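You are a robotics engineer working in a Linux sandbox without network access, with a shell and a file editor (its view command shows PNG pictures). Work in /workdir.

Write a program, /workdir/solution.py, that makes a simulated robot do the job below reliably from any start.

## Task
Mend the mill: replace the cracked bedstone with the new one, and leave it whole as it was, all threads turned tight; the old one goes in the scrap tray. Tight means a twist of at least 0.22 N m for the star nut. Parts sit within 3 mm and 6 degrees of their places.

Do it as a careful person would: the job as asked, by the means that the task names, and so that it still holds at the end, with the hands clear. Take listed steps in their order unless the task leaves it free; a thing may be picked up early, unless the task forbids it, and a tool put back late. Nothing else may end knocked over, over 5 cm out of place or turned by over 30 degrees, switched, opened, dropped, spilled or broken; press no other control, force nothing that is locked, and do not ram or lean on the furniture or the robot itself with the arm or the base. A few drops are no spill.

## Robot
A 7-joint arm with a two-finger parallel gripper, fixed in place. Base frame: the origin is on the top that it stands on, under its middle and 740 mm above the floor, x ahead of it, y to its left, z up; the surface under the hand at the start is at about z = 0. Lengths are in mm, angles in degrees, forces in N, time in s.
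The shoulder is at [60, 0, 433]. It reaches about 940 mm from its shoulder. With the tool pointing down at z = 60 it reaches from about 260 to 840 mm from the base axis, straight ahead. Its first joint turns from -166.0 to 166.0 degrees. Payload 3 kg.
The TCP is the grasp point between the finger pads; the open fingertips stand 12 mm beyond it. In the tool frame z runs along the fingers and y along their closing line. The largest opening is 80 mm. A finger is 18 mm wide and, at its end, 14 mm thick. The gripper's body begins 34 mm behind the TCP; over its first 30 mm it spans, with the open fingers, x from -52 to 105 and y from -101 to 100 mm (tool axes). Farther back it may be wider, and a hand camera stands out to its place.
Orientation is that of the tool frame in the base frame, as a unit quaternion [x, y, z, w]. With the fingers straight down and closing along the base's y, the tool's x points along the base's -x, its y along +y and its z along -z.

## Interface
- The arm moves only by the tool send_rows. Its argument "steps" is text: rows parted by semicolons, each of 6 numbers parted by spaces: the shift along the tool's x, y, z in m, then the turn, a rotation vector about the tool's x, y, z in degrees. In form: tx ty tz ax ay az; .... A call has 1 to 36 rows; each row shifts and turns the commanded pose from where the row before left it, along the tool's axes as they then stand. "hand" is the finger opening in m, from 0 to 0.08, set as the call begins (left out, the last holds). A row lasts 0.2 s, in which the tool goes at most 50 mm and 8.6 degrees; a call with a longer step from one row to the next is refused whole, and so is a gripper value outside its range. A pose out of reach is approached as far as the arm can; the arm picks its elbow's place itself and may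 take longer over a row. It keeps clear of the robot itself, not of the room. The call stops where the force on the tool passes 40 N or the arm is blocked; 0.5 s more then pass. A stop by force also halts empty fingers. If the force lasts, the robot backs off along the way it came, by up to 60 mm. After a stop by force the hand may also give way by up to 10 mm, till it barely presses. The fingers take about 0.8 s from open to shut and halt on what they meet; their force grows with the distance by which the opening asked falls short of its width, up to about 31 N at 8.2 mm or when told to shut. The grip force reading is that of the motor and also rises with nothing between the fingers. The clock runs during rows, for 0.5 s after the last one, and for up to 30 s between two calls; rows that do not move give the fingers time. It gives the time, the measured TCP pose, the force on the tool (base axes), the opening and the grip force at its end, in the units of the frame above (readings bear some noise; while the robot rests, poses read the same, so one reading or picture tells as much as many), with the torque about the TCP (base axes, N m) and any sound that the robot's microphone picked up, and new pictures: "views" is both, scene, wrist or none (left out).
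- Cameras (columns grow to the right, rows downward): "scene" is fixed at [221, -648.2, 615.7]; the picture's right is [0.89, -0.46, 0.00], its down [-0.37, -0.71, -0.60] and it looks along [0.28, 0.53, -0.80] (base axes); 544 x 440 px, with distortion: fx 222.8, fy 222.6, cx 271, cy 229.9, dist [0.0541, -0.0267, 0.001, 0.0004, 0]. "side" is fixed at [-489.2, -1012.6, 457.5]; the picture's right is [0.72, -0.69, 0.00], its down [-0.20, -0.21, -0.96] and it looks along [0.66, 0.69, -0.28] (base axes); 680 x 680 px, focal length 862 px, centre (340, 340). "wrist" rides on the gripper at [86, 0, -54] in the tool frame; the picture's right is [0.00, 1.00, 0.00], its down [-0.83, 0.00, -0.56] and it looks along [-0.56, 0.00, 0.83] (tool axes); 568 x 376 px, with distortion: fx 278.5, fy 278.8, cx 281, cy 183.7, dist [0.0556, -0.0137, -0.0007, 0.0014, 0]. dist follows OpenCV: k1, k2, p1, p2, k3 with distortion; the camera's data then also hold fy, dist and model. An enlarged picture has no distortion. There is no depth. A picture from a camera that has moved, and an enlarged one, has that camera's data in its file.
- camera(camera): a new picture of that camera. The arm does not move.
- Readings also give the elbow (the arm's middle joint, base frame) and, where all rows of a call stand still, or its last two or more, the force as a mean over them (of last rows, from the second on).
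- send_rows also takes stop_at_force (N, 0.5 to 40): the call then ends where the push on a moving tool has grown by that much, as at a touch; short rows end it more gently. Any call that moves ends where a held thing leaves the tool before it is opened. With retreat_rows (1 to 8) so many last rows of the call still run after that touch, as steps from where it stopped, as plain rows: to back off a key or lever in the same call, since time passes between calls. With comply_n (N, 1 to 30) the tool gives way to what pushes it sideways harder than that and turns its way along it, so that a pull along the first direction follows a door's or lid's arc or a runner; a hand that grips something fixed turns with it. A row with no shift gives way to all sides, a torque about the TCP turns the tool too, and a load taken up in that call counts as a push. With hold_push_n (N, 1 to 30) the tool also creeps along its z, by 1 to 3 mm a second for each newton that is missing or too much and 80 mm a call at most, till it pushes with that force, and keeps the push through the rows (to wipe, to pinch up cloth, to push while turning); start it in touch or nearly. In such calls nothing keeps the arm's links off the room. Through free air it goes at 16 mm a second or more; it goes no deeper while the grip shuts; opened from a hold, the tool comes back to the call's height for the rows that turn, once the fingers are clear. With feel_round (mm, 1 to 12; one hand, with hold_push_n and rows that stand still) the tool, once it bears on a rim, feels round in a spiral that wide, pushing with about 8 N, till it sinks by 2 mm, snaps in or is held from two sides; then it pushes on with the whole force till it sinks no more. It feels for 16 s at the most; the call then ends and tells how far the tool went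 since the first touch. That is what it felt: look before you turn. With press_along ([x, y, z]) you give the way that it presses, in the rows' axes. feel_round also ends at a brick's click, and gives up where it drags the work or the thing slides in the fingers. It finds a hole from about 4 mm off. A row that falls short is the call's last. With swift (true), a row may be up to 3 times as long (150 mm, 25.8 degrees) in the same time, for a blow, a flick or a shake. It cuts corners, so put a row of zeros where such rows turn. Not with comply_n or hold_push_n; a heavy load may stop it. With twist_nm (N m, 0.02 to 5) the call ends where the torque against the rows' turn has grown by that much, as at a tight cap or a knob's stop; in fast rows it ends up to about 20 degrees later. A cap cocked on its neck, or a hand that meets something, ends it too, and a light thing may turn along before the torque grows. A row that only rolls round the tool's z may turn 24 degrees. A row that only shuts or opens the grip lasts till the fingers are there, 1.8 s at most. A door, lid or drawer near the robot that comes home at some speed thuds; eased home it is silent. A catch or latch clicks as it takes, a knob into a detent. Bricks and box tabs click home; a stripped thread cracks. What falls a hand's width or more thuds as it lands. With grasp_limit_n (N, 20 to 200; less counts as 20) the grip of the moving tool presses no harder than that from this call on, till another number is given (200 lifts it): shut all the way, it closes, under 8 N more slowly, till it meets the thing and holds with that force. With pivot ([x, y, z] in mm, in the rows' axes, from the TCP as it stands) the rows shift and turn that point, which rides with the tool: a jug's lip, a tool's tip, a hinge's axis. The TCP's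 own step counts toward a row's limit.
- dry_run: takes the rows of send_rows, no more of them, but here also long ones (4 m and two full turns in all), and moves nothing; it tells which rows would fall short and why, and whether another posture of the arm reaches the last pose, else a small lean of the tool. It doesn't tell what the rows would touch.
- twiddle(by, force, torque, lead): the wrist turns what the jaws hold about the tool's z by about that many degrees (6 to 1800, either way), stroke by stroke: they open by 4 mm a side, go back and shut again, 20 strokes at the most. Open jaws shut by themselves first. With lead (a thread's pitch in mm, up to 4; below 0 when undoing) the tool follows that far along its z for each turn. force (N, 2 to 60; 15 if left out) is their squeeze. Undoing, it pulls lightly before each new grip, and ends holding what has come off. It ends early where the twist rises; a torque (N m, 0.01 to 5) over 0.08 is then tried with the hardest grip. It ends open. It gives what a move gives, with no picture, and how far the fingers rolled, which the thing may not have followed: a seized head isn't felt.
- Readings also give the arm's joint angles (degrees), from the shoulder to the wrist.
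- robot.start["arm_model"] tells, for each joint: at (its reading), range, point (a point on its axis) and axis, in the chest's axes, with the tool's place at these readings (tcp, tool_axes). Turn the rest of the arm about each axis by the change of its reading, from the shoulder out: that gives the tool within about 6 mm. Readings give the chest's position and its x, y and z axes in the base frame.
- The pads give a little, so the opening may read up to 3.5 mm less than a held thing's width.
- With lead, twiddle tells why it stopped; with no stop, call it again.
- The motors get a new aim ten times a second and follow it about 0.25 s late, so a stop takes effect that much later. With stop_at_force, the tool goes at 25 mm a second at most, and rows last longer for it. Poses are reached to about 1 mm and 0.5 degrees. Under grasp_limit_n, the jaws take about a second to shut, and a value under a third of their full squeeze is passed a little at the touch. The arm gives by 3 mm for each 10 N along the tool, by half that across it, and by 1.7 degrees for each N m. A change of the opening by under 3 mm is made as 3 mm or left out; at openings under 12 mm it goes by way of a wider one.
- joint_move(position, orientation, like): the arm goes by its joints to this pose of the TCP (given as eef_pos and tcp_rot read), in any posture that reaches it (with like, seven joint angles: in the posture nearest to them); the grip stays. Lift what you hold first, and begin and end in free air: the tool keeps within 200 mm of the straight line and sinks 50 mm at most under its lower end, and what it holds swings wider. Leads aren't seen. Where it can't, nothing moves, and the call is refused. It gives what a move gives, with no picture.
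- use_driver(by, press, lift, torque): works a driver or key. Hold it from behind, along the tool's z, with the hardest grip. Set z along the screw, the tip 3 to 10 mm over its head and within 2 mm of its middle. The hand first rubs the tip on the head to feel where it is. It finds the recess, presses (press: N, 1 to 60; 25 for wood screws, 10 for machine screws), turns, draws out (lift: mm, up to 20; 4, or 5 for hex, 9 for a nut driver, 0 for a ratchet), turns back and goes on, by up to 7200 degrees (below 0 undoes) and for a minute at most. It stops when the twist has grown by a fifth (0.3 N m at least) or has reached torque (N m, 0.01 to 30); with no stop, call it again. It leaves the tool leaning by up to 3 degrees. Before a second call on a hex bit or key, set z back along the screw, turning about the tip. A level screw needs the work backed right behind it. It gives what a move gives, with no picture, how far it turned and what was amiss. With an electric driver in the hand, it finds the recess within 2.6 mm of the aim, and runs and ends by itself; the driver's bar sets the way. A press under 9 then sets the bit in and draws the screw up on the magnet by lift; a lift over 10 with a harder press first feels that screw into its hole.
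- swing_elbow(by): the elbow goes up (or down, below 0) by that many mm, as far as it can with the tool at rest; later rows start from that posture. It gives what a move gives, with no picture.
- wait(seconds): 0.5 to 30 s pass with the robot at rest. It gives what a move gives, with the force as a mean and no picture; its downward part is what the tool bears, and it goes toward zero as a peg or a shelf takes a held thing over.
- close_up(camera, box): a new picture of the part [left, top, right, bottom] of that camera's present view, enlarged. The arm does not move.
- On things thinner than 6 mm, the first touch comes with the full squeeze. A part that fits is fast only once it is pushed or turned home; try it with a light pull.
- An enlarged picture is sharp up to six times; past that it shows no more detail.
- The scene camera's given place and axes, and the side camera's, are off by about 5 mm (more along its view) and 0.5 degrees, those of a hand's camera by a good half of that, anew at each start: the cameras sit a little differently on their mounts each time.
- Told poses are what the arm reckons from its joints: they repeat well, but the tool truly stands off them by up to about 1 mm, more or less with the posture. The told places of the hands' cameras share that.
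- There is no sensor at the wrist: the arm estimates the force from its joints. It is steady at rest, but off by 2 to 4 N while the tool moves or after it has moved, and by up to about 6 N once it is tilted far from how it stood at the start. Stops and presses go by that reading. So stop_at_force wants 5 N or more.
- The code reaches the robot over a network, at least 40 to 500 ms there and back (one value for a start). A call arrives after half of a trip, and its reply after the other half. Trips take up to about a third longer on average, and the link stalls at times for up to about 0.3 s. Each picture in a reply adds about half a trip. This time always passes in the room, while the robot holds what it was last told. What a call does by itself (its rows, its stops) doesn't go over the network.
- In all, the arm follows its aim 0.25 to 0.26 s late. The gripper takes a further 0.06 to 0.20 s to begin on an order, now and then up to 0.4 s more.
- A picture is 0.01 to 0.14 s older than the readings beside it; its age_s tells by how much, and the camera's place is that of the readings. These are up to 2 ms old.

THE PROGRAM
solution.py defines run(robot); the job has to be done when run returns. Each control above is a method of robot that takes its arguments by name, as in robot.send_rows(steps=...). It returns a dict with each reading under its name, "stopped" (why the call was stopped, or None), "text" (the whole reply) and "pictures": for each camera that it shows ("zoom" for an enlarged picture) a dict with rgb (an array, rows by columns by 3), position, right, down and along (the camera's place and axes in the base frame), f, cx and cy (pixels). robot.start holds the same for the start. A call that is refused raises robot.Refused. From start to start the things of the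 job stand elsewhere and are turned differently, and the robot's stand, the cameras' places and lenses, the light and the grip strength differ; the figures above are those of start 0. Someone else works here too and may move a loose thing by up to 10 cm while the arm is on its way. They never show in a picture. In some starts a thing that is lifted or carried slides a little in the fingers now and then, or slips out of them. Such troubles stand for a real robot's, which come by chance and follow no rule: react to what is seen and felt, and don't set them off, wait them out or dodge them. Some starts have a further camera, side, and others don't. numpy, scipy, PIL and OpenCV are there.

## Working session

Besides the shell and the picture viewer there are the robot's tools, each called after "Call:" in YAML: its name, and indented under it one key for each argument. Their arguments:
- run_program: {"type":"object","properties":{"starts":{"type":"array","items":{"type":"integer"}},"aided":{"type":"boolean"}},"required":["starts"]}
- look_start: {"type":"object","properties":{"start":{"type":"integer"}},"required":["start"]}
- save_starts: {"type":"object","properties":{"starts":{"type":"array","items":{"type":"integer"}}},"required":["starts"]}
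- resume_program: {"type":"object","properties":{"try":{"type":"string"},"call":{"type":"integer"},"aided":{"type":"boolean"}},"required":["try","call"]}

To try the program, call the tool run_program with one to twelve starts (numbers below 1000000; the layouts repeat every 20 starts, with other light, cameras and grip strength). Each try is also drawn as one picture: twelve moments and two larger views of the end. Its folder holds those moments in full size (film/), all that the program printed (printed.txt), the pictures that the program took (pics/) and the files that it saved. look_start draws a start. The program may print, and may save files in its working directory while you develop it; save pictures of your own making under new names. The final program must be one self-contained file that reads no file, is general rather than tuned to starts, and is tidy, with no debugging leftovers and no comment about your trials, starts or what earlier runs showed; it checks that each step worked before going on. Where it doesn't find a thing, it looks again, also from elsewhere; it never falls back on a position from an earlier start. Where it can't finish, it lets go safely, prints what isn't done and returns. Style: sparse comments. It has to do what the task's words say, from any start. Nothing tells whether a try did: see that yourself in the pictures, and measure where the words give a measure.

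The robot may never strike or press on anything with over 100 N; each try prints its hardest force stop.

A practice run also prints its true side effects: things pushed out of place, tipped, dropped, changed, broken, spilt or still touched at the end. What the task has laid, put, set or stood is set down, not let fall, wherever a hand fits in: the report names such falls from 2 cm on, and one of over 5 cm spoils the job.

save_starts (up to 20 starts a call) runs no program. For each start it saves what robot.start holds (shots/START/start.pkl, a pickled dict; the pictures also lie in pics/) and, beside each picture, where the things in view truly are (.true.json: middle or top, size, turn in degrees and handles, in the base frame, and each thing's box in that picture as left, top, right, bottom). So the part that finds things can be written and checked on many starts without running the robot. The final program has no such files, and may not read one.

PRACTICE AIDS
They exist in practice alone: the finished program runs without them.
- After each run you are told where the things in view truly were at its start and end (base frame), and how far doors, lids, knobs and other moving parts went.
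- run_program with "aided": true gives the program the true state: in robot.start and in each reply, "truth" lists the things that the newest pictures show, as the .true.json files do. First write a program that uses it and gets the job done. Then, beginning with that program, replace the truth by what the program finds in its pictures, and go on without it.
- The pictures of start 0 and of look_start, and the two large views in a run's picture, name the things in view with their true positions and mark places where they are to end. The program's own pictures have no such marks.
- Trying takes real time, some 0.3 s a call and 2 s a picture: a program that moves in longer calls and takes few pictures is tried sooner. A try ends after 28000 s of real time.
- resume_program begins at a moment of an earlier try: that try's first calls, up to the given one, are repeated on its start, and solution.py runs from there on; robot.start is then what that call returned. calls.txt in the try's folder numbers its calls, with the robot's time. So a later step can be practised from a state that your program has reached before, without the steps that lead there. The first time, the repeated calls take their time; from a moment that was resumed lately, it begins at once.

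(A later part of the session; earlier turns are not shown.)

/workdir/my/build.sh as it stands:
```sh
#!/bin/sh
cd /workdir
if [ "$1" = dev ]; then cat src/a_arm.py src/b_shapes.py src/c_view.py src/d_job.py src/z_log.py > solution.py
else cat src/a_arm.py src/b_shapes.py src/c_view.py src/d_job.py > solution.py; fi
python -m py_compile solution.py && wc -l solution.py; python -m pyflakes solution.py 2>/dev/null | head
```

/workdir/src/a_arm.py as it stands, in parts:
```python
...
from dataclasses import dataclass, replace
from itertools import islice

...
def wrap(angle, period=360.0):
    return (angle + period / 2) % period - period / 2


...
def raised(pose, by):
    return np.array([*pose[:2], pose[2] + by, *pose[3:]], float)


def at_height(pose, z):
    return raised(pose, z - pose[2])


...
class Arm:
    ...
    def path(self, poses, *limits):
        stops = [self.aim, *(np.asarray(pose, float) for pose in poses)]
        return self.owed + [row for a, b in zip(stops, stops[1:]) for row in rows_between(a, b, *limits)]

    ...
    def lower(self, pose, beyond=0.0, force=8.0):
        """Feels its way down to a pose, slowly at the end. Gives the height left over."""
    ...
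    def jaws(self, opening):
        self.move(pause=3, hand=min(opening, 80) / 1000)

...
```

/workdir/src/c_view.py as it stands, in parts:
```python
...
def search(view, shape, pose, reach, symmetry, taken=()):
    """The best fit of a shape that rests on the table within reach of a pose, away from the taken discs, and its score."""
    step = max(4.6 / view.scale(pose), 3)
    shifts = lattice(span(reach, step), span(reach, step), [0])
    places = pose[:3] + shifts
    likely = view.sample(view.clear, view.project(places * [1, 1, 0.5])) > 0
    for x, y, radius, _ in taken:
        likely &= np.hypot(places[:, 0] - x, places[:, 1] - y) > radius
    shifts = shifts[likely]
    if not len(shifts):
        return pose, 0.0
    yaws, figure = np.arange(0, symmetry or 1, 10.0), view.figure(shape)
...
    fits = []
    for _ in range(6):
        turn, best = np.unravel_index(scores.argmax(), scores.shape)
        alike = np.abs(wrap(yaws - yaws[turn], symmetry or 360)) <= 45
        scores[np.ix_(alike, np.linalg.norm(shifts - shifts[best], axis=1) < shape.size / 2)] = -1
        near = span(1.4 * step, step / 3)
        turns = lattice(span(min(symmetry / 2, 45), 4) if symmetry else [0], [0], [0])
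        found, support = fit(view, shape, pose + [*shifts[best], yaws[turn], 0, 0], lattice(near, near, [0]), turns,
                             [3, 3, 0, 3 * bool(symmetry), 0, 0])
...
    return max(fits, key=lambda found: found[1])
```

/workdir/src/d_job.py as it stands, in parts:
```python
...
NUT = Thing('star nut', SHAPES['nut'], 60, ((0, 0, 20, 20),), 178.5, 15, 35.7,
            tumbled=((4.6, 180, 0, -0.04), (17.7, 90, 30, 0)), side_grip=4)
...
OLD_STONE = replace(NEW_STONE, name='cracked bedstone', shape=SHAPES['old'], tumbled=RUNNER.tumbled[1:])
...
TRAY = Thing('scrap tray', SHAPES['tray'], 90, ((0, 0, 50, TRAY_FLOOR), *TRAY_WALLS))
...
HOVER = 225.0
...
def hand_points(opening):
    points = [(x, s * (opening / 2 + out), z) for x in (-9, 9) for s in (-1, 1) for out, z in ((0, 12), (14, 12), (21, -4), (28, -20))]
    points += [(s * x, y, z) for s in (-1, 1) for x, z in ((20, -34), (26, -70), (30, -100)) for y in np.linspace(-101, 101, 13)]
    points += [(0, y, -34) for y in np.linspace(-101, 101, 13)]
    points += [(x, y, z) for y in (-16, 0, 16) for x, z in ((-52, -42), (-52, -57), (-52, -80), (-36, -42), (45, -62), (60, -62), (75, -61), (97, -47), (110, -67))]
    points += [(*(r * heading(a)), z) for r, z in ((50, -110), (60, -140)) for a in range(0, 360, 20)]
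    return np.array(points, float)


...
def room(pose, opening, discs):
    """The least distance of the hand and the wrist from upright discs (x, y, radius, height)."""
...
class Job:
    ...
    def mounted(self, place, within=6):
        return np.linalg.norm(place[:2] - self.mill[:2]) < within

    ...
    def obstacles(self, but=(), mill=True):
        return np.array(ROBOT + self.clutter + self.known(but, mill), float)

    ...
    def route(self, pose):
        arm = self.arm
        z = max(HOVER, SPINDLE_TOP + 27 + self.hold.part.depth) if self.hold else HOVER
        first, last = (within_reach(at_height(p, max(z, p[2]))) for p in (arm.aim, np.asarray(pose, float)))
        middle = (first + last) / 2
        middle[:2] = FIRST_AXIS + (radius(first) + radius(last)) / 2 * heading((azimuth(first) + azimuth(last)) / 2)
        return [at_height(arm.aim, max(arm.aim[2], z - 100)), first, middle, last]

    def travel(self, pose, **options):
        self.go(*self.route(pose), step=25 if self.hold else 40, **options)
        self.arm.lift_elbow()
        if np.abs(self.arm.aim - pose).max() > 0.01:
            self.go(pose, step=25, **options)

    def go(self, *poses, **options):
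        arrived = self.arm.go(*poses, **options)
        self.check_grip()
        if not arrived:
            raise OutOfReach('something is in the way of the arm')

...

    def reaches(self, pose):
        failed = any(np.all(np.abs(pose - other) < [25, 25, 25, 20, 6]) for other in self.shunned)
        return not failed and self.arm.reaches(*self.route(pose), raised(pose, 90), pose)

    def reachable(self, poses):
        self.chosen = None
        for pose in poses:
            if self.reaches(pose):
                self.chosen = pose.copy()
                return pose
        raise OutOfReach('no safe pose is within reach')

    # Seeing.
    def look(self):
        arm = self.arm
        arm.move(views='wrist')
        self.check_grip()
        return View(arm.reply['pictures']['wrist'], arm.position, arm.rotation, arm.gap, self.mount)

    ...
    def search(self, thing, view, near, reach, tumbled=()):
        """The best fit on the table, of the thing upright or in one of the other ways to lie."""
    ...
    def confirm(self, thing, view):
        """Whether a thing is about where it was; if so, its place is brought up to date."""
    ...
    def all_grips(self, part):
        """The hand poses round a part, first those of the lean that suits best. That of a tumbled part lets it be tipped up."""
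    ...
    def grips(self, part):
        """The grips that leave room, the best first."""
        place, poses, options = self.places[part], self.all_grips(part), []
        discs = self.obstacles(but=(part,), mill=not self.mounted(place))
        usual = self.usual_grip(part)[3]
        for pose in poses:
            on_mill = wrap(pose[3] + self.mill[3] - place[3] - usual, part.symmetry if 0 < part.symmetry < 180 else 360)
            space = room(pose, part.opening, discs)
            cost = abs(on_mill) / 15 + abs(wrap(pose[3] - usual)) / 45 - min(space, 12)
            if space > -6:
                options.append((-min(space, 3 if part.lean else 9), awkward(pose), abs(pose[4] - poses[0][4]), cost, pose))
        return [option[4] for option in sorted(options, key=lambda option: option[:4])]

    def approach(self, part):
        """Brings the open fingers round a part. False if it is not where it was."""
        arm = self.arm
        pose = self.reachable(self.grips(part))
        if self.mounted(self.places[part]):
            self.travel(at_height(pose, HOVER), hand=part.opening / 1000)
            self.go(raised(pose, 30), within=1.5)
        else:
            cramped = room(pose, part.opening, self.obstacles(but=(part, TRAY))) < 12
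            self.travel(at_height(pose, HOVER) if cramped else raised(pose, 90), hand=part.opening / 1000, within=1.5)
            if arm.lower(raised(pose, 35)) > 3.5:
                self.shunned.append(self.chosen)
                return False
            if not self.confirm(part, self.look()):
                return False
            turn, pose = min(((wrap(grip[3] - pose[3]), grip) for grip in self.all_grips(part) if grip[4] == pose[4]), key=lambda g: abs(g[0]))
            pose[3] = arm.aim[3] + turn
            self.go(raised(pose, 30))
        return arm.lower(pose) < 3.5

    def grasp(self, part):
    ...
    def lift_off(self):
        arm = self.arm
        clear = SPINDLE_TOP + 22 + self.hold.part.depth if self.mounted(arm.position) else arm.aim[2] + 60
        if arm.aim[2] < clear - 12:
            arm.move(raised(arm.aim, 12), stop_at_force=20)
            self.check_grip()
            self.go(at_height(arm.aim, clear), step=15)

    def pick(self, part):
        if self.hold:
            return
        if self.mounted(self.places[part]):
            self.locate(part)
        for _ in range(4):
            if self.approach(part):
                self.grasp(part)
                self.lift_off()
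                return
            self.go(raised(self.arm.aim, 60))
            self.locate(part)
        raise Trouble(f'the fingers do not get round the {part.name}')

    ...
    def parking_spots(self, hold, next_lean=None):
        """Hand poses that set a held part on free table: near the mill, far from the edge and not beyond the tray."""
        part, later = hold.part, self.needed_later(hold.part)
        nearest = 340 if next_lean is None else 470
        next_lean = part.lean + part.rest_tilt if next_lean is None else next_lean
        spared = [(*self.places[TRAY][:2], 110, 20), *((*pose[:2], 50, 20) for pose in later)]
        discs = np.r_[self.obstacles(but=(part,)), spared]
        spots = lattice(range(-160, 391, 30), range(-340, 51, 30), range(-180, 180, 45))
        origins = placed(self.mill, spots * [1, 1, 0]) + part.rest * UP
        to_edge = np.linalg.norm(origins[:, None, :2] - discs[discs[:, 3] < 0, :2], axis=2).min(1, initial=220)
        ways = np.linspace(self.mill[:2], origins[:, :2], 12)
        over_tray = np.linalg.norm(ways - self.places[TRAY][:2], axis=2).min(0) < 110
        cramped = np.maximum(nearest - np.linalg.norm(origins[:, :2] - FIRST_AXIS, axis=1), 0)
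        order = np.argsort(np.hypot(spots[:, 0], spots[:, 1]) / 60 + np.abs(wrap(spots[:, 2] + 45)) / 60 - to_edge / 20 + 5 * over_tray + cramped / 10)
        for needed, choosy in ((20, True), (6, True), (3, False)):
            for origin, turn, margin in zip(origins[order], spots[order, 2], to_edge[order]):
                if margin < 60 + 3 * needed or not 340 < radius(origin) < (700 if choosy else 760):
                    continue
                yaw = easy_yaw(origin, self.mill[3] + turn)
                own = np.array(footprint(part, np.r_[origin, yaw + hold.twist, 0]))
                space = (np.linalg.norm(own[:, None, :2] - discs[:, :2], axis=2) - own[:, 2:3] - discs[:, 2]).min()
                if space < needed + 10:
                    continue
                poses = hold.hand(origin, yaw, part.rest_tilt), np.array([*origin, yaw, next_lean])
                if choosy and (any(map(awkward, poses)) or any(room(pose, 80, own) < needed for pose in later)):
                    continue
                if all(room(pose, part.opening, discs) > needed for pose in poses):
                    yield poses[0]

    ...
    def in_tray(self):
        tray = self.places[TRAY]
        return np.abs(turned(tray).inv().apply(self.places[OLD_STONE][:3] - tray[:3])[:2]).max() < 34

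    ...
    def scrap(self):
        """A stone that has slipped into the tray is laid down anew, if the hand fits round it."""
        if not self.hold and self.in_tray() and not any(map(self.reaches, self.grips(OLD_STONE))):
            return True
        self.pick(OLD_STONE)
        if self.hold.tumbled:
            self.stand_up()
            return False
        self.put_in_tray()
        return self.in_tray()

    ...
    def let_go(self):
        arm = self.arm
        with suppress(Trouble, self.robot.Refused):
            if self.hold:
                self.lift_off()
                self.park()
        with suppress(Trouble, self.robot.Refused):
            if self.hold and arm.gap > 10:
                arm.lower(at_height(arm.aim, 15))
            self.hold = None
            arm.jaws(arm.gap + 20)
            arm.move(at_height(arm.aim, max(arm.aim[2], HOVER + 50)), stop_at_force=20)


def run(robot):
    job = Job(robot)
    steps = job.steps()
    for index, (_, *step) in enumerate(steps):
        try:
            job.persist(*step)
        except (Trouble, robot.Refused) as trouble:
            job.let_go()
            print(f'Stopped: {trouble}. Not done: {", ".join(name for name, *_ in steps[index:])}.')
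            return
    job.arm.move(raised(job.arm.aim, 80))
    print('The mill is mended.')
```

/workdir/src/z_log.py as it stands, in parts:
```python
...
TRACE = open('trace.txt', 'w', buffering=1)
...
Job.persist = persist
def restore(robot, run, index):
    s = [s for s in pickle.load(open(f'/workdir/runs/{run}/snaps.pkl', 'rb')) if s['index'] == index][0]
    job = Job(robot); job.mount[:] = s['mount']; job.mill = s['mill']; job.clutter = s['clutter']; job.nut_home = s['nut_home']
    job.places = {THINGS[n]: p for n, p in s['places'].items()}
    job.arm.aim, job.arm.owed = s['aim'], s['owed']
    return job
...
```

```bash
cd /workdir && cat > my/t39.py <<'E'
import glob,re,sys,os
import numpy as np
rows=[]
for d in sorted(glob.glob('runs/0*_start*')):
    f=d+'/trace.txt'
    if not os.path.exists(f): continue
    L=open(f).read().split('\n')
    if not any('> survey' in l for l in L): continue
    mill=None; step=''; last=''; drop=-99
    for i,l in enumerate(L):
        m=re.search(r'< survey \w+ \[([-\d.]+),([-\d.]+)',l)
        if m: mill=np.array([float(m[1]),float(m[2])])
        if re.match(r'> (take_off|refit|scrap)',l): step=l[2:]
        if 'DROP' in l: drop=i
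        if re.match(r' *\d+s ',l): last=l
        if re.match(r'<! .*Slipped',l) and i-drop>14:
            m=re.search(r'\[([-\d.]+),([-\d.]+),([-\d.]+)',last); p=np.array([float(v) for v in m.groups()])
            loc=next((x for x in L[i:] if re.match(r'  <!? locate',x) or re.match(r'  < locate',x)),'')
            m=re.search(r'\[([-\d.]+),([-\d.]+),([-\d.]+),([-\d.]+),([-\d.]+)',loc)
            q=np.array([float(v) for v in m.groups()]) if m else None
            print(d[5:],step[:22].ljust(22),'d%4.0f z%4.0f'%(np.linalg.norm(p[:2]-mill),p[2]),'->','LOST' if q is None else 'd%4.0f z%4.0f tilt%4.0f'%(np.linalg.norm(q[:2]-mill),q[2],q[4]), open(d+'/printed.txt').read()[:9])
E
python my/t39.py
```

```text
017_start12 refit runner stone     d 128 z 225 -> d 143 z  20 tilt   0 The mill 
019_start104 refit star nut         d 190 z 204 -> d 306 z  13 tilt   0 The mill 
019_start107 take_off collar        d  87 z 225 -> d  99 z  13 tilt   0 The mill 
019_start107 take_off runner stone  d 340 z 108 -> d 340 z  20 tilt   0 The mill 
019_start109 take_off hopper        d   0 z 207 -> d   0 z 136 tilt   0 The mill 
019_start109 refit runner stone     d 216 z 226 -> d 241 z  20 tilt   0 The mill 
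019_start115 take_off collar        d 183 z 224 -> d 162 z  13 tilt   0 Stopped: 
022_start123 scrap                  d   1 z 143 -> d   0 z  74 tilt   0 The mill 
022_start124 refit new bedstone     d 205 z  81 -> d 195 z  20 tilt   0 The mill 
022_start124 refit hopper           d 400 z 269 -> d 406 z  86 tilt   0 The mill 
022_start137 take_off star nut      d 185 z 226 -> d 175 z  15 tilt   0 The mill 
022_start137 take_off runner stone  d   1 z 158 -> d   0 z  92 tilt   0 The mill 
022_start137 refit new bedstone     d 441 z  32 -> d 448 z  20 tilt   0 The mill 
022_start138 refit star nut         d 188 z 146 -> d 188 z  15 tilt   0 Stopped: 
022_start138 refit star nut         d  43 z 225 -> d 135 z  15 tilt   0 Stopped: 
022_start138 refit star nut         d 132 z 172 -> d 109 z  15 tilt   0 Stopped: 
023_start133 take_off collar        d   1 z 204 -> d   0 z 162 tilt   0 Stopped: 
023_start133 refit runner stone     d 387 z  78 -> d 382 z  20 tilt   0 Stopped: 
023_start133 refit star nut         d 281 z  79 -> d 350 z  15 tilt   0 Stopped: 
036_start200 refit crank            d 386 z 206 -> d 386 z  54 tilt  35 The mill 
036_start201 refit hopper           d 137 z 280 -> d 135 z  86 tilt   0 The mill 
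036_start203 refit hopper           d  79 z 281 -> LOST Stopped: 
036_start204 refit runner stone     d 283 z  80 -> d 280 z  20 tilt   0 The mill 
036_start209 refit collar           d 236 z  68 -> d 237 z  14 tilt   0 The mill 
036_start210 take_off collar        d 130 z 225 -> d 121 z  14 tilt   0 Stopped: 
036_start210 refit hopper           d 139 z 222 -> d 152 z  86 tilt   0 Stopped: 
037_start210 take_off crank         d   1 z 159 -> d   0 z 148 tilt   0 The mill 
037_start210 take_off hopper        d   1 z 214 -> d   0 z 136 tilt   0 The mill 
037_start213 take_off star nut      d  49 z 226 -> d  79 z  18 tilt  90 Stopped: 
037_start213 take_off collar        d 225 z 225 -> d 153 z  14 tilt   0 Stopped: 
037_start217 take_off hopper        d   1 z 200 -> d   0 z 136 tilt   0 The mill 
037_start221 take_off collar        d   0 z 173 -> d   0 z 162 tilt   0 The mill 
037_start221 take_off runner stone  d   1 z 197 -> d   0 z  92 tilt   0 The mill 
037_start221 refit star nut         d 220 z 173 -> d 351 z   5 tilt 180 The mill 
037_start221 refit star nut         d 353 z  78 -> d 348 z   5 tilt 180 The mill 
041_start242 take_off crank         d   1 z 160 -> d   0 z 148 tilt   0 The mill 
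041_start242 take_off crank         d   0 z 198 -> d   0 z 148 tilt   0 The mill 
041_start242 refit new bedstone     d 139 z  46 -> d 134 z  20 tilt   0 The mill 
041_start242 refit runner stone     d 231 z  79 -> d 229 z  20 tilt   0 The mill 
041_start244 take_off crank         d   1 z 207 -> d   0 z 148 tilt   0 The mill 
041_start245 take_off collar        d 234 z 218 -> d 220 z  14 tilt   0 Stopped: 
042_start252 refit crank            d 171 z 259 -> d 186 z  12 tilt  90 Traceback
042_start253 take_off star nut      d 284 z  32 -> d 283 z  15 tilt   0 The mill 
042_start253 refit crank            d 384 z  95 -> d 381 z  54 tilt  35 The mill 
042_start254 take_off star nut      d 245 z 224 -> d 363 z   5 tilt 180 Stopped: 
042_start256 refit hopper           d 324 z 220 -> d 357 z  86 tilt   0 The mill 
```

```bash
cd /workdir
python - <<'E'
import glob,re,collections
G=collections.defaultdict(list)
for f in glob.glob('runs/0[2-4]*_start*/trace.txt'):
    L=open(f).read().split('\n')
    for i,l in enumerate(L):
        m=re.search(r'> grasp (.*)',l)
        if m and i+1<len(L):
            g=re.search(r'gap ([\d.]+)',L[i+1])
            if g: G[m[1]].append((float(g[1]),f[5:17]))
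for k,v in G.items():
    v.sort(); print(k,len(v),[x[0] for x in v[:3]],v[len(v)//2][0],v[-7:])
E
```

```text
new bedstone 75 [54.8, 54.8, 54.8] 55.0 [(55.2, '042_start252'), (55.3, '036_start200'), (55.3, '036_start202'), (55.3, '036_start203'), (55.4, '022_start134'), (55.4, '041_start242'), (55.4, '042_start258')]
star nut 128 [20.0, 20.0, 35.1] 35.5 [(38.8, '039_start213'), (38.8, '039_start213'), (38.8, '040_start213'), (38.8, '042_start259'), (39.0, '035_start139'), (39.0, '035_start139'), (39.0, '040_start213')]
collar 107 [28.2, 28.3, 28.3] 28.8 [(29.0, '042_start250'), (29.0, '042_start250'), (29.1, '022_start136'), (29.1, '023_start139'), (29.1, '034_start139'), (29.1, '037_start212'), (29.2, '022_start132')]
crank 133 [22.4, 22.4, 22.4] 22.6 [(23.5, '042_start252'), (23.5, '042_start252'), (23.6, '042_start252'), (23.7, '033_start139'), (23.7, '034_start139'), (23.7, '042_start258'), (26.6, '042_start252')]
hopper 120 [52.6, 52.8, 52.8] 53.3 [(53.5, '041_start247'), (53.5, '041_start247'), (53.5, '042_start250'), (53.5, '042_start250'), (53.5, '042_start252'), (53.5, '042_start252'), (53.5, '042_start258')]
runner stone 124 [54.9, 55.1, 55.2] 55.5 [(55.7, '036_start205'), (55.7, '037_start212'), (55.7, '037_start212'), (55.7, '037_start221'), (55.7, '041_start242'), (55.7, '041_start242'), (55.7, '041_start242')]
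cracked bedstone 60 [54.8, 54.8, 54.8] 55.0 [(55.2, '037_start217'), (55.2, '037_start223'), (55.2, '042_start257'), (55.2, '042_start258'), (55.3, '036_start203'), (55.3, '042_start250'), (58.0, '042_start254')]
```

```bash
cd /workdir && cp -r src my/src_ctx7 && python - <<'E'
p='src/d_job.py'; s=open(p).read()
def rep(a,b):
    global s
    assert s.count(a)==1,(s.count(a),a); s=s.replace(a,b)
rep("for out, z in ((0, 12), (14, 12), (21, -4), (28, -20))]","for out, z in ((-9, 12), (0, 12), (14, 12), (21, -4), (28, -20))]")
rep('''    def reaches(self, pose):
        failed = any(np.all(np.abs(pose - other) < [25, 25, 25, 20, 6]) for other in self.shunned)
        return not failed and self.arm.reaches(*self.route(pose), raised(pose, 90), pose)

    def reachable(self, poses):
        self.chosen = None
        for pose in poses:
''','''    def reaches(self, pose):
        return self.arm.reaches(*self.route(pose), raised(pose, 90), pose)

    def has_failed(self, pose):
        return any(np.all(np.abs(pose - other) < [25, 25, 25, 20, 6]) for other in self.shunned)

    def reachable(self, poses):
        """The first of the poses that is within reach; those that have failed before come last."""
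        self.chosen = None
        fresh, failed = tee(poses)
        for pose in chain(filterfalse(self.has_failed, fresh), filter(self.has_failed, failed)):
''')
rep("options.append((-min(space, 3 if part.lean else 9),","options.append((-min(space, 3 if part.lean or place[4] > 45 else 9),")
rep('''        """Brings the open fingers round a part. False if it is not where it was."""
        arm = self.arm
        pose = self.reachable(self.grips(part))
        if self.mounted(self.places[part]):
            self.travel(at_height(pose, HOVER), hand=part.opening / 1000)
            self.go(raised(pose, 30), within=1.5)
        else:
            cramped = room(pose, part.opening, self.obstacles(but=(part, TRAY))) < 12
            self.travel(at_height(pose, HOVER) if cramped else raised(pose, 90), hand=part.opening / 1000, within=1.5)
            if arm.lower(raised(pose, 35)) > 3.5:
                self.shunned.append(self.chosen)
                return False
            if not self.confirm(part, self.look()):
                return False
            turn, pose = min(((wrap(grip[3] - pose[3]), grip) for grip in self.all_grips(part) if grip[4] == pose[4]), key=lambda g: abs(g[0]))
            pose[3] = arm.aim[3] + turn
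            self.go(raised(pose, 30))
        return arm.lower(pose) < 3.5
''','''        """Brings the open fingers round a part. False if it is not where it was or something is in the way."""
        arm = self.arm
        pose = self.reachable(self.grips(part))
        if self.mounted(self.places[part]):
            self.travel(at_height(pose, HOVER), hand=part.opening / 1000)
            self.go(raised(pose, 30), within=1.5)
            return arm.lower(pose) < 3.5
        cramped = room(pose, part.opening, self.obstacles(but=(part, TRAY))) < 12
        self.travel(at_height(pose, HOVER) if cramped else raised(pose, 90), hand=part.opening / 1000, within=1.5)
        if arm.lower(raised(pose, 35)) < 3.5:
            if not self.confirm(part, self.look()):
                return False
            turn, pose = min(((wrap(grip[3] - pose[3]), grip) for grip in self.all_grips(part) if grip[4] == pose[4]), key=lambda g: abs(g[0]))
            pose[3] = arm.aim[3] + turn
            self.go(raised(pose, 30))
            if arm.lower(pose) < 3.5:
                return True
        self.shunned.append(self.chosen)
        return False
''')
rep('''        for _ in range(4):
            if self.approach(part):
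                self.grasp(part)
                self.lift_off()
                return
''','''        for _ in range(6):
            if self.approach(part):
                self.grasp(part)
                if self.arm.gap < part.width + (5 if part is NUT else 2):
                    self.lift_off()
                    return
                # The fingers have caught something else as well.
                self.hold = None
                self.shunned.append(self.chosen)
                self.arm.jaws(part.opening)
''')
rep('''        nearest = 340 if next_lean is None else 470
        next_lean = part.lean + part.rest_tilt if next_lean is None else next_lean
''','''        nearest, next_height, next_lean = (340, part.rest, part.lean + part.rest_tilt) if next_lean is None else (470, 20, next_lean)
''')
rep("np.array([*origin, yaw, next_lean])","np.array([*origin[:2], next_height, yaw, next_lean])")
rep('''        """A stone that has slipped into the tray is laid down anew, if the hand fits round it."""
        if not self.hold and self.in_tray() and not any(map(self.reaches, self.grips(OLD_STONE))):
''','''        if not self.hold and self.in_tray():
''')
open(p,'w').write(s)
p='src/a_arm.py'; s=open(p).read()
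rep("from itertools import islice","from itertools import chain, filterfalse, islice, tee")
open(p,'w').write(s)
E
grep -n "self.reaches" src/d_job.py; cat src/b_shapes.py src/c_view.py
```

```text
202:            if self.reaches(pose):
556:        pose = self.reachable(spot for spot in spots if self.reaches(np.r_[spot[:4], first]))


ANGLES = np.linspace(-np.pi, np.pi, 361)


def boxy(half_x, half_y):
    return ((np.cos(ANGLES) / half_x) ** 40 + (np.sin(ANGLES) / half_y) ** 40) ** (-1 / 40)


def lobed(core, reach, lobe):
    off = np.radians(wrap(np.degrees(ANGLES), 60))
    across = lobe ** 2 - (reach * np.sin(off)) ** 2
    return np.maximum(core, np.where(across > 0, reach * np.cos(off) + np.sqrt(np.abs(across)), 0))


def resample(line, spacing, groove=False):
    """Evenly spaced points on a polyline, the direction at each, and whether it is a dark line or an edge."""
    line = np.asarray(line, float)
    run = np.r_[0, np.cumsum(np.linalg.norm(np.diff(line, axis=0), axis=1))]
    count = max(int(run[-1] / spacing), 1)
    at = (np.arange(count) + 0.5) * run[-1] / count
    a, b = (np.stack([np.interp(at + s, run, c) for c in line.T], 1) for s in (-0.1, 0.1))
    return (a + b) / 2, (b - a) / np.linalg.norm(b - a, axis=1, keepdims=True), np.full(count, groove)


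def loop(radius, z, x=0.0):
    return np.stack([x + radius * np.cos(ANGLES), radius * np.sin(ANGLES), np.full_like(ANGLES, z)], 1)


class Solid:
    """An outline (radius by angle) swept along z and scaled by a profile of (scale, z)."""

    def __init__(self, profile, outline=1.0, x=0.0, rims=None):
        self.scales, self.heights = np.array(profile, float).T
        self.outline = outline * np.ones_like(ANGLES)
        self.x = x
        self.loops = [loop(s * self.outline, z, x) for s, z in profile]
        self.rims = self.loops if rims is None else [self.loops[k] for k in rims]

    def flanks(self, eye):
        lines = []
        for low, high in zip(self.loops, self.loops[1:]):
            facing = (np.cross(np.diff(low, axis=0), (high - low)[1:]) * (eye - low[1:])).sum(1) > 0
            if high[0, 2] - low[0, 2] > 3:
                lines += [(low[k], high[k]) for k in np.flatnonzero(facing != np.roll(facing, 1))]
        return lines

    def contains(self, points):
        x, y, z = points[..., 0] - self.x, points[..., 1], points[..., 2]
        limit = np.interp(z, self.heights, self.scales) * np.interp(np.arctan2(y, x), ANGLES, self.outline)
        return (np.hypot(x, y) < limit - 0.4) & (z > self.heights[0] + 0.3) & (z < self.heights[-1] - 0.3)


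class Shape:
    """Solids and lines marked on them; the origin lies `origin` above their z = 0."""

    def __init__(self, solids, marks=(), origin=0.0, spacing=1.5, blockers=(), grooves=()):
        self.solids, self.blockers = solids, [*solids, *blockers]
        self.origin, self.spacing = origin * UP, spacing
        self.hull = np.concatenate([line for s in solids for a, b in zip(s.loops, s.loops[1:]) for line in np.linspace(a, b, 8)]) - self.origin
        self.size = np.ptp(self.hull[:, :2], axis=0).max()
        self.fixed = [resample(line, spacing) for line in [rim for s in solids for rim in s.rims] + list(marks)]
        self.fine = [resample(line, spacing, True) for line in grooves]

    def edges(self, eye, focal):
        eye = eye + self.origin
        lines = self.fixed + [resample(line, self.spacing) for s in self.solids for line in s.flanks(eye)]
        lines += self.fine if np.linalg.norm(eye) < 0.93 * focal else []
        points, tangents, grooves = (np.concatenate(column) for column in zip(*lines))
        rays = (eye - points) / np.linalg.norm(eye - points, axis=1, keepdims=True)
        probes = points[:, None] + rays[:, None] * np.geomspace(1.5, 150, 30)[:, None]
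        seen = ~np.any([s.contains(probes).any(1) for s in self.blockers], 0)
        return points[seen] - self.origin, tangents[seen], grooves[seen]


def bedstone_marks():
    corners = [(6.3, 6.3), (-6.3, 6.3), (-6.3, -6.3), (6.3, -6.3)]
    sides = [((*a, z), (*b, z)) for a, b in zip(corners, np.roll(corners, 1, 0)) for z in (0, 18)]
    grooves = [((*(11 * heading(a - 5.5)), 18), (*(27 * heading(a - 27.4)), 18)) for a in np.arange(16) * 22.5]
    return sides, grooves


HOPPER_PROFILE = [(40, 0), (40, 43.5), (27, 55.5), (27, 83.7)]
SQUARE_HOLE, GROOVES = bedstone_marks()
SHAPES = dict(
    nut=Shape([Solid([(1, 5.7), (1, 18.3), (0.92, 19.6)], lobed(16, 14.5, 5.1)), Solid([(10, 0), (10, 5.7)], rims=[0] * 3)],
              [loop(5.2, 19.6), loop(6.1, 0)] * 3, 15, 1.0),
    collar=Shape([Solid([(15, 0), (15, 7.6)])], [loop(6.2, 7.6)], 14.5, 1.0),
    crank=Shape([Solid([(11.9, 5.8), (11.9, 61.5)]), Solid([(1, 53.5), (1, 60)], boxy(38, 5.5), 47, rims=[1]),
                 Solid([(6, 59), (11, 74), (11, 86), (7, 93.5)], x=74, rims=[])], [loop(5.3, 61.5)], 63),
    hopper=Shape([Solid(HOPPER_PROFILE)], [loop(21.9, 83.7)], 86, 2.5),
    runner=Shape([Solid([(28.2, 0), (28.2, 17.3)])], [[(x, -27, 17.3), (x, 27, 17.3)] for x in (-5.5, 5.5)] + [loop(5.3, 11.5), loop(5.3, 0)] * 3, 20),
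    stone=Shape([Solid([(28.2, 0), (28.2, 17.3)])], SQUARE_HOLE * 3, 20, grooves=GROOVES),
    old=Shape([Solid([(28, 0), (28, 18)])], SQUARE_HOLE, 20),
    tray=Shape([Solid([(0.98, 1), (1, 25.5)], boxy(60, 60))], [], 0, 4),
    mill=Shape([Solid([(1, 1), (1, 48)], boxy(59.5, 59.5)), Solid([(r, z + 50) for r, z in HOPPER_PROFILE])],
               [loop(21.9, 133.7)], 0, 3,
               [Solid([(11.5, 90), (11.5, 146), (19, 147), (19, 174)]), Solid([(1, 132), (1, 146)], boxy(38, 7), 47),
                Solid([(12, 143), (12, 179)], x=74)]))


CAMERA_ON_TOOL = [86.2, 0.0, -54.1]


# A part's pose is [x, y, z, yaw, tilt, twist]: turns about z, the new y and its own axis.
def turned(pose):
    return tipped(pose[3], pose[4]) * spin(pose[5])


def placed(pose, points):
    return turned(pose).apply(points) + pose[:3]


class View:
    """A picture of the wrist camera. `mount` holds the camera's shift and turn from its told place."""

    def __init__(self, picture, arm_position, arm_rotation, gap, mount):
        self.told = arm_position + arm_rotation.apply(CAMERA_ON_TOOL)
        self.told_axes = np.array([picture[k] for k in ('right', 'down', 'along')], float)
        self.focal = np.array([picture['f'], picture.get('fy', picture['f'])])
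        self.middle = np.array([picture['cx'], picture['cy']])
        self.distortion = picture.get('dist', [0.0] * 5)
        self.mount = mount
        rgb = np.asarray(picture['rgb'], np.float32)
        self.clear = np.zeros(rgb.shape[:2], np.float32)
        self.clear[3:-3, 3:-3] = 1
        for side in (-1, 1):
            for block in (((0, 13), (15, 13), (0, -9), (15, -9)), ((7, -9), (16, -9), (19, -25), (32, -25))):
                corners = [(x, side * (gap / 2 + out), z) for x in (-10, 10) for out, z in block]
                pixels = self.project(arm_rotation.apply(corners) + arm_position)
                cv2.fillConvexPoly(self.clear, cv2.convexHull(pixels.astype(np.int32)), 0)
        self.smooth = cv2.GaussianBlur(rgb, (0, 0), 0.7)
        self.log = np.log(cv2.GaussianBlur(rgb, (0, 0), 1.2) + 8)
        dx, dy = (cv2.Sobel(self.log, -1, *order, scale=1 / 8) for order in ((1, 0), (0, 1)))
        tensor = np.stack([dx * dx - dy * dy, 2 * dx * dy, dx * dx + dy * dy], -1).sum(2)
        floor = max(6 * float(np.median(tensor[..., 2])), 4e-4)
        tensor = cv2.GaussianBlur(tensor, (0, 0), 0.8)
        self.grain = tensor[..., :2] / (tensor[..., 2:] + floor) * self.clear[..., None]
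        warmth = self.log[..., 0] - self.log[..., 2]
        self.foreign = np.clip((warmth - np.percentile(warmth[self.clear > 0], 20) - 0.1) / 0.15, 0, 1).astype(np.float32)

    def without(self, discs):
        """A copy that ignores what upright discs (x, y, radius, height) cover."""
        view = copy(self)
        view.clear = self.clear.copy()
        for x, y, radius, height in discs:
            pixels = self.project(np.r_[loop(radius + 3, 0), loop(radius + 3, height)] + [x, y, 0])
            cv2.fillConvexPoly(view.clear, cv2.convexHull(np.int32(pixels)), 0)
        view.grain = self.grain * view.clear[..., None]
        return view

    def camera(self, mount=None):
        mount = self.mount if mount is None else mount
        return self.told + mount[:3] @ self.told_axes, Rotation.from_rotvec(mount[3:], degrees=True).as_matrix() @ self.told_axes

    def scale(self, place):
        return self.focal[0] / np.linalg.norm(self.told - place[:3])

    def project(self, points, mount=None):
        eye, axes = self.camera(mount)
        local = (points - eye) @ axes.T
        x, y = np.moveaxis(np.clip(local[..., :2] / np.maximum(local[..., 2:], 1), -1.4, 1.4), -1, 0)
        k1, k2, p1, p2, k3 = self.distortion
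        r = x * x + y * y
        radial = 1 + r * (k1 + r * (k2 + r * k3))
        bent = [x * radial + 2 * p1 * x * y + p2 * (r + 2 * x * x), y * radial + p1 * (r + 2 * y * y) + 2 * p2 * x * y]
        return np.stack(bent, -1) * self.focal + self.middle

    def sample(self, image, pixels):
        flat = pixels.reshape(-1, 2).astype(np.float32)
        padded = np.resize(flat, (len(flat) // 1024 + 1, 1024, 2))
        values = cv2.remap(image, padded, None, cv2.INTER_LINEAR)
        return values.reshape(-1, *image.shape[2:])[:len(flat)].reshape(*pixels.shape[:-1], *image.shape[2:])

    def outline(self, shape, pose, mount=None):
        """The shape's edges that face the camera: local points, their pixels and unit normals."""
        points, tangents, grooves = shape.edges(turned(pose).inv().apply(self.camera(mount)[0] - pose[:3]), self.focal[0])
        pixels = self.project(placed(pose, points), mount)
        along = self.project(placed(pose, points + 0.2 * tangents), mount) - pixels
        along /= np.linalg.norm(along, axis=1, keepdims=True) + 1e-9
        return points, pixels, along[:, ::-1] * [1, -1], grooves

    def support(self, shape, pose, shifts=np.zeros((1, 3))):
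        """How well the picture's edges follow the shape's, for each shift of the pose (1 at best)."""
        points, _, normals, _ = self.outline(shape, pose)
        pixels = self.project(placed(pose, points) + shifts[:, None])
        double = np.stack([normals[:, 0] ** 2 - normals[:, 1] ** 2, 2 * normals[:, 0] * normals[:, 1]], 1)
        shown = np.maximum(self.sample(self.clear, pixels).sum(1), 0.55 * len(points))
        return (self.sample(self.grain, pixels) * double).sum((1, 2)) / shown

    def figure(self, shape):
        """What stands out from the ground. For the small parts the red tray is ground, too; the nut is also told by its darkness."""
        red = cv2.dilate(np.uint8(self.log[..., 0] - self.log[..., 1] > 0.6), np.ones((7, 7))) * (shape.size < 90)
        light = self.log.max(2)
        dark = np.clip((np.median(light[self.foreign < 0.5]) - light - 0.65) / 0.2, 0, 1) * (shape is SHAPES['nut'])
        return np.maximum(self.foreign * (1 - red), dark).astype(np.float32)

    def contrast(self, figure, shape, pose, shifts):
        """A coarse match, for each shift: how much of the shape's outline has ground outside it and not inside."""
        points, pixels, normals, _ = self.outline(shape, pose)
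        normals *= np.sign(((pixels - pixels.mean(0)) * normals).sum(1, keepdims=True))
        some = slice(None, None, len(points) // 80 + 1)
        pixels = self.project(placed(pose, points[some]) + shifts[:, None])
        aside = max(4, 2 * self.scale(pose)) * normals[some]
        inner, outer = (self.sample(figure, pixels + side * aside) for side in (-1, 1))
        return (inner * (1.3 - outer) * self.sample(self.clear, pixels)).mean(1)

    def cover(self, figure, shape, pose):
        """How well the shape's silhouette covers something that has ground all round it (1 at best)."""
        outside = np.ones(self.clear.shape, np.uint8)
        for solid in shape.solids:
            loops = [self.project(placed(pose, line - shape.origin)) for line in solid.loops]
            for low, high in zip(loops, loops[1:]):
                cv2.fillConvexPoly(outside, cv2.convexHull(np.int32(np.r_[low, high] + 0.5)), 0)
        away, figure = cv2.distanceTransform(outside, cv2.DIST_L2, 5), figure * self.clear
        ring = (away > 1.5) & (away < 2.5 + 5 * self.scale(pose))
        return figure[away == 0].sum() / max((away == 0).sum(), 1) - figure[ring].sum() / max(self.clear[ring].sum(), 1)

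    def nearest_edges(self, pixels, normals, grooves, reach):
        steps = np.arange(-reach - 1, reach + 1.01, 0.5)
        line = pixels[:, None] + steps[:, None] * normals[:, None]
        colours = self.sample(self.smooth, line)
        change = np.linalg.norm(colours[:, 2:] - colours[:, :-2], axis=2)
        grey = colours[:, 1:-1].sum(2)
        change = np.where(grooves[:, None], grey.max(1, keepdims=True) - grey, change)
        inner, offsets = change[:, 1:-1], steps[2:-2]
        peaks = (inner >= change[:, :-2]) & (inner > change[:, 2:])
        best = np.argmax(peaks * np.sqrt(inner) * np.exp(-(offsets / reach) ** 2), 1)
        rows = np.arange(len(pixels))
        before, peak, after = (change[rows, best + k] for k in range(3))
        offset = offsets[best] + np.clip(0.25 * (after - before) / (2 * peak - before - after + 1e-6), -0.25, 0.25)
        hits = pixels + offset[:, None] * normals
        double = np.stack([normals[:, 0] ** 2 - normals[:, 1] ** 2, 2 * normals[:, 0] * normals[:, 1]], 1)
        return hits, peaks[rows, best] * np.clip((self.sample(self.grain, hits) * double).sum(1), 0, 1)


def refine(views, shape, pose, spread, mount_spread=np.zeros(6), reaches=(4, 3, 2)):
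    """Least-squares fit of a pose, and of the camera's mount if it is given a spread."""
    first, spread = np.r_[pose, views[0].mount], np.r_[spread, mount_spread]
    free = np.flatnonzero(spread)

    def unpack(q):
        values = first.copy()
        values[free] += q * spread[free]
        return values[:6], values[6:]

    def misfit(q):
        pose, mount = unpack(q)
        gaps = np.concatenate([((view.project(placed(pose, points), mount) - hits) * normals).sum(1)
                               for view, points, normals, hits, _ in matches])
        weights = np.concatenate([match[4] for match in matches])
        return np.r_[weights * np.sign(gaps) * np.sqrt(np.log1p((gaps / 0.6) ** 2)), q]

    q = np.zeros(len(free))
    for reach in reaches:
        matches = []
        for view in views:
            points, pixels, normals, grooves = view.outline(shape, *unpack(q))
            matches.append((view, points, normals, *view.nearest_edges(pixels, normals, grooves, reach)))
        q = least_squares(misfit, q, max_nfev=15).x
    return unpack(q)


def fit(view, shape, pose, shifts, turns, spread, toll=0.0):
    """Tries all shifts (at a toll for each mm) and turns of a pose and refines the best. Gives the pose and its support."""
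    trials = []
    for turn in turns:
        trial = pose + np.r_[0, 0, 0, turn]
        scores = view.support(shape, trial, shifts) - toll * np.linalg.norm(shifts, axis=1)
        trials.append((scores.max(), trial + np.r_[shifts[scores.argmax()], 0, 0, 0]))
    pose = refine([view], shape, max(trials, key=lambda t: t[0])[1], spread)[0]
    return pose, view.support(shape, pose)[0]


def search(view, shape, pose, reach, symmetry, taken=()):
    """The best fit of a shape that rests on the table within reach of a pose, away from the taken discs, and its score."""
    step = max(4.6 / view.scale(pose), 3)
    shifts = lattice(span(reach, step), span(reach, step), [0])
    places = pose[:3] + shifts
    likely = view.sample(view.clear, view.project(places * [1, 1, 0.5])) > 0
    for x, y, radius, _ in taken:
        likely &= np.hypot(places[:, 0] - x, places[:, 1] - y) > radius
    shifts = shifts[likely]
    if not len(shifts):
        return pose, 0.0
    yaws, figure = np.arange(0, symmetry or 1, 10.0), view.figure(shape)
    scores = np.array([view.contrast(figure, shape, pose + [0, 0, 0, yaw, 0, 0], shifts) for yaw in yaws])
    fits = []
    for _ in range(6):
        turn, best = np.unravel_index(scores.argmax(), scores.shape)
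        alike = np.abs(wrap(yaws - yaws[turn], symmetry or 360)) <= 45
        scores[np.ix_(alike, np.linalg.norm(shifts - shifts[best], axis=1) < shape.size / 2)] = -1
        near = span(1.4 * step, step / 3)
        turns = lattice(span(min(symmetry / 2, 45), 4) if symmetry else [0], [0], [0])
        found, support = fit(view, shape, pose + [*shifts[best], yaws[turn], 0, 0], lattice(near, near, [0]), turns,
                             [3, 3, 0, 3 * bool(symmetry), 0, 0])
        fits.append((found, support if shape is SHAPES['mill'] else (support + view.cover(figure, shape, found)) / 2))
    return max(fits, key=lambda found: found[1])
```

```bash
cd /workdir && python - <<'E'
p='src/d_job.py'; s=open(p).read()
def rep(a,b,n=1):
    global s
    assert s.count(a)==n,(s.count(a),a); s=s.replace(a,b)
rep("        with suppress(Trouble, self.robot.Refused):\n","        with suppress(Exception):\n",2)
rep("        except (Trouble, robot.Refused) as trouble:\n","        except Exception as trouble:\n")
open(p,'w').write(s)
p='src/z_log.py'; s=open(p).read()
rep("def restore(robot","_let_go = Job.let_go\ndef let_go(self):\n    traceback.print_exc(file=TRACE); _let_go(self)\nJob.let_go = let_go\ndef restore(robot")
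open(p,'w').write(s)
E
my/build.sh && my/build.sh dev
```

```text
1354 solution.py
1453 solution.py
```

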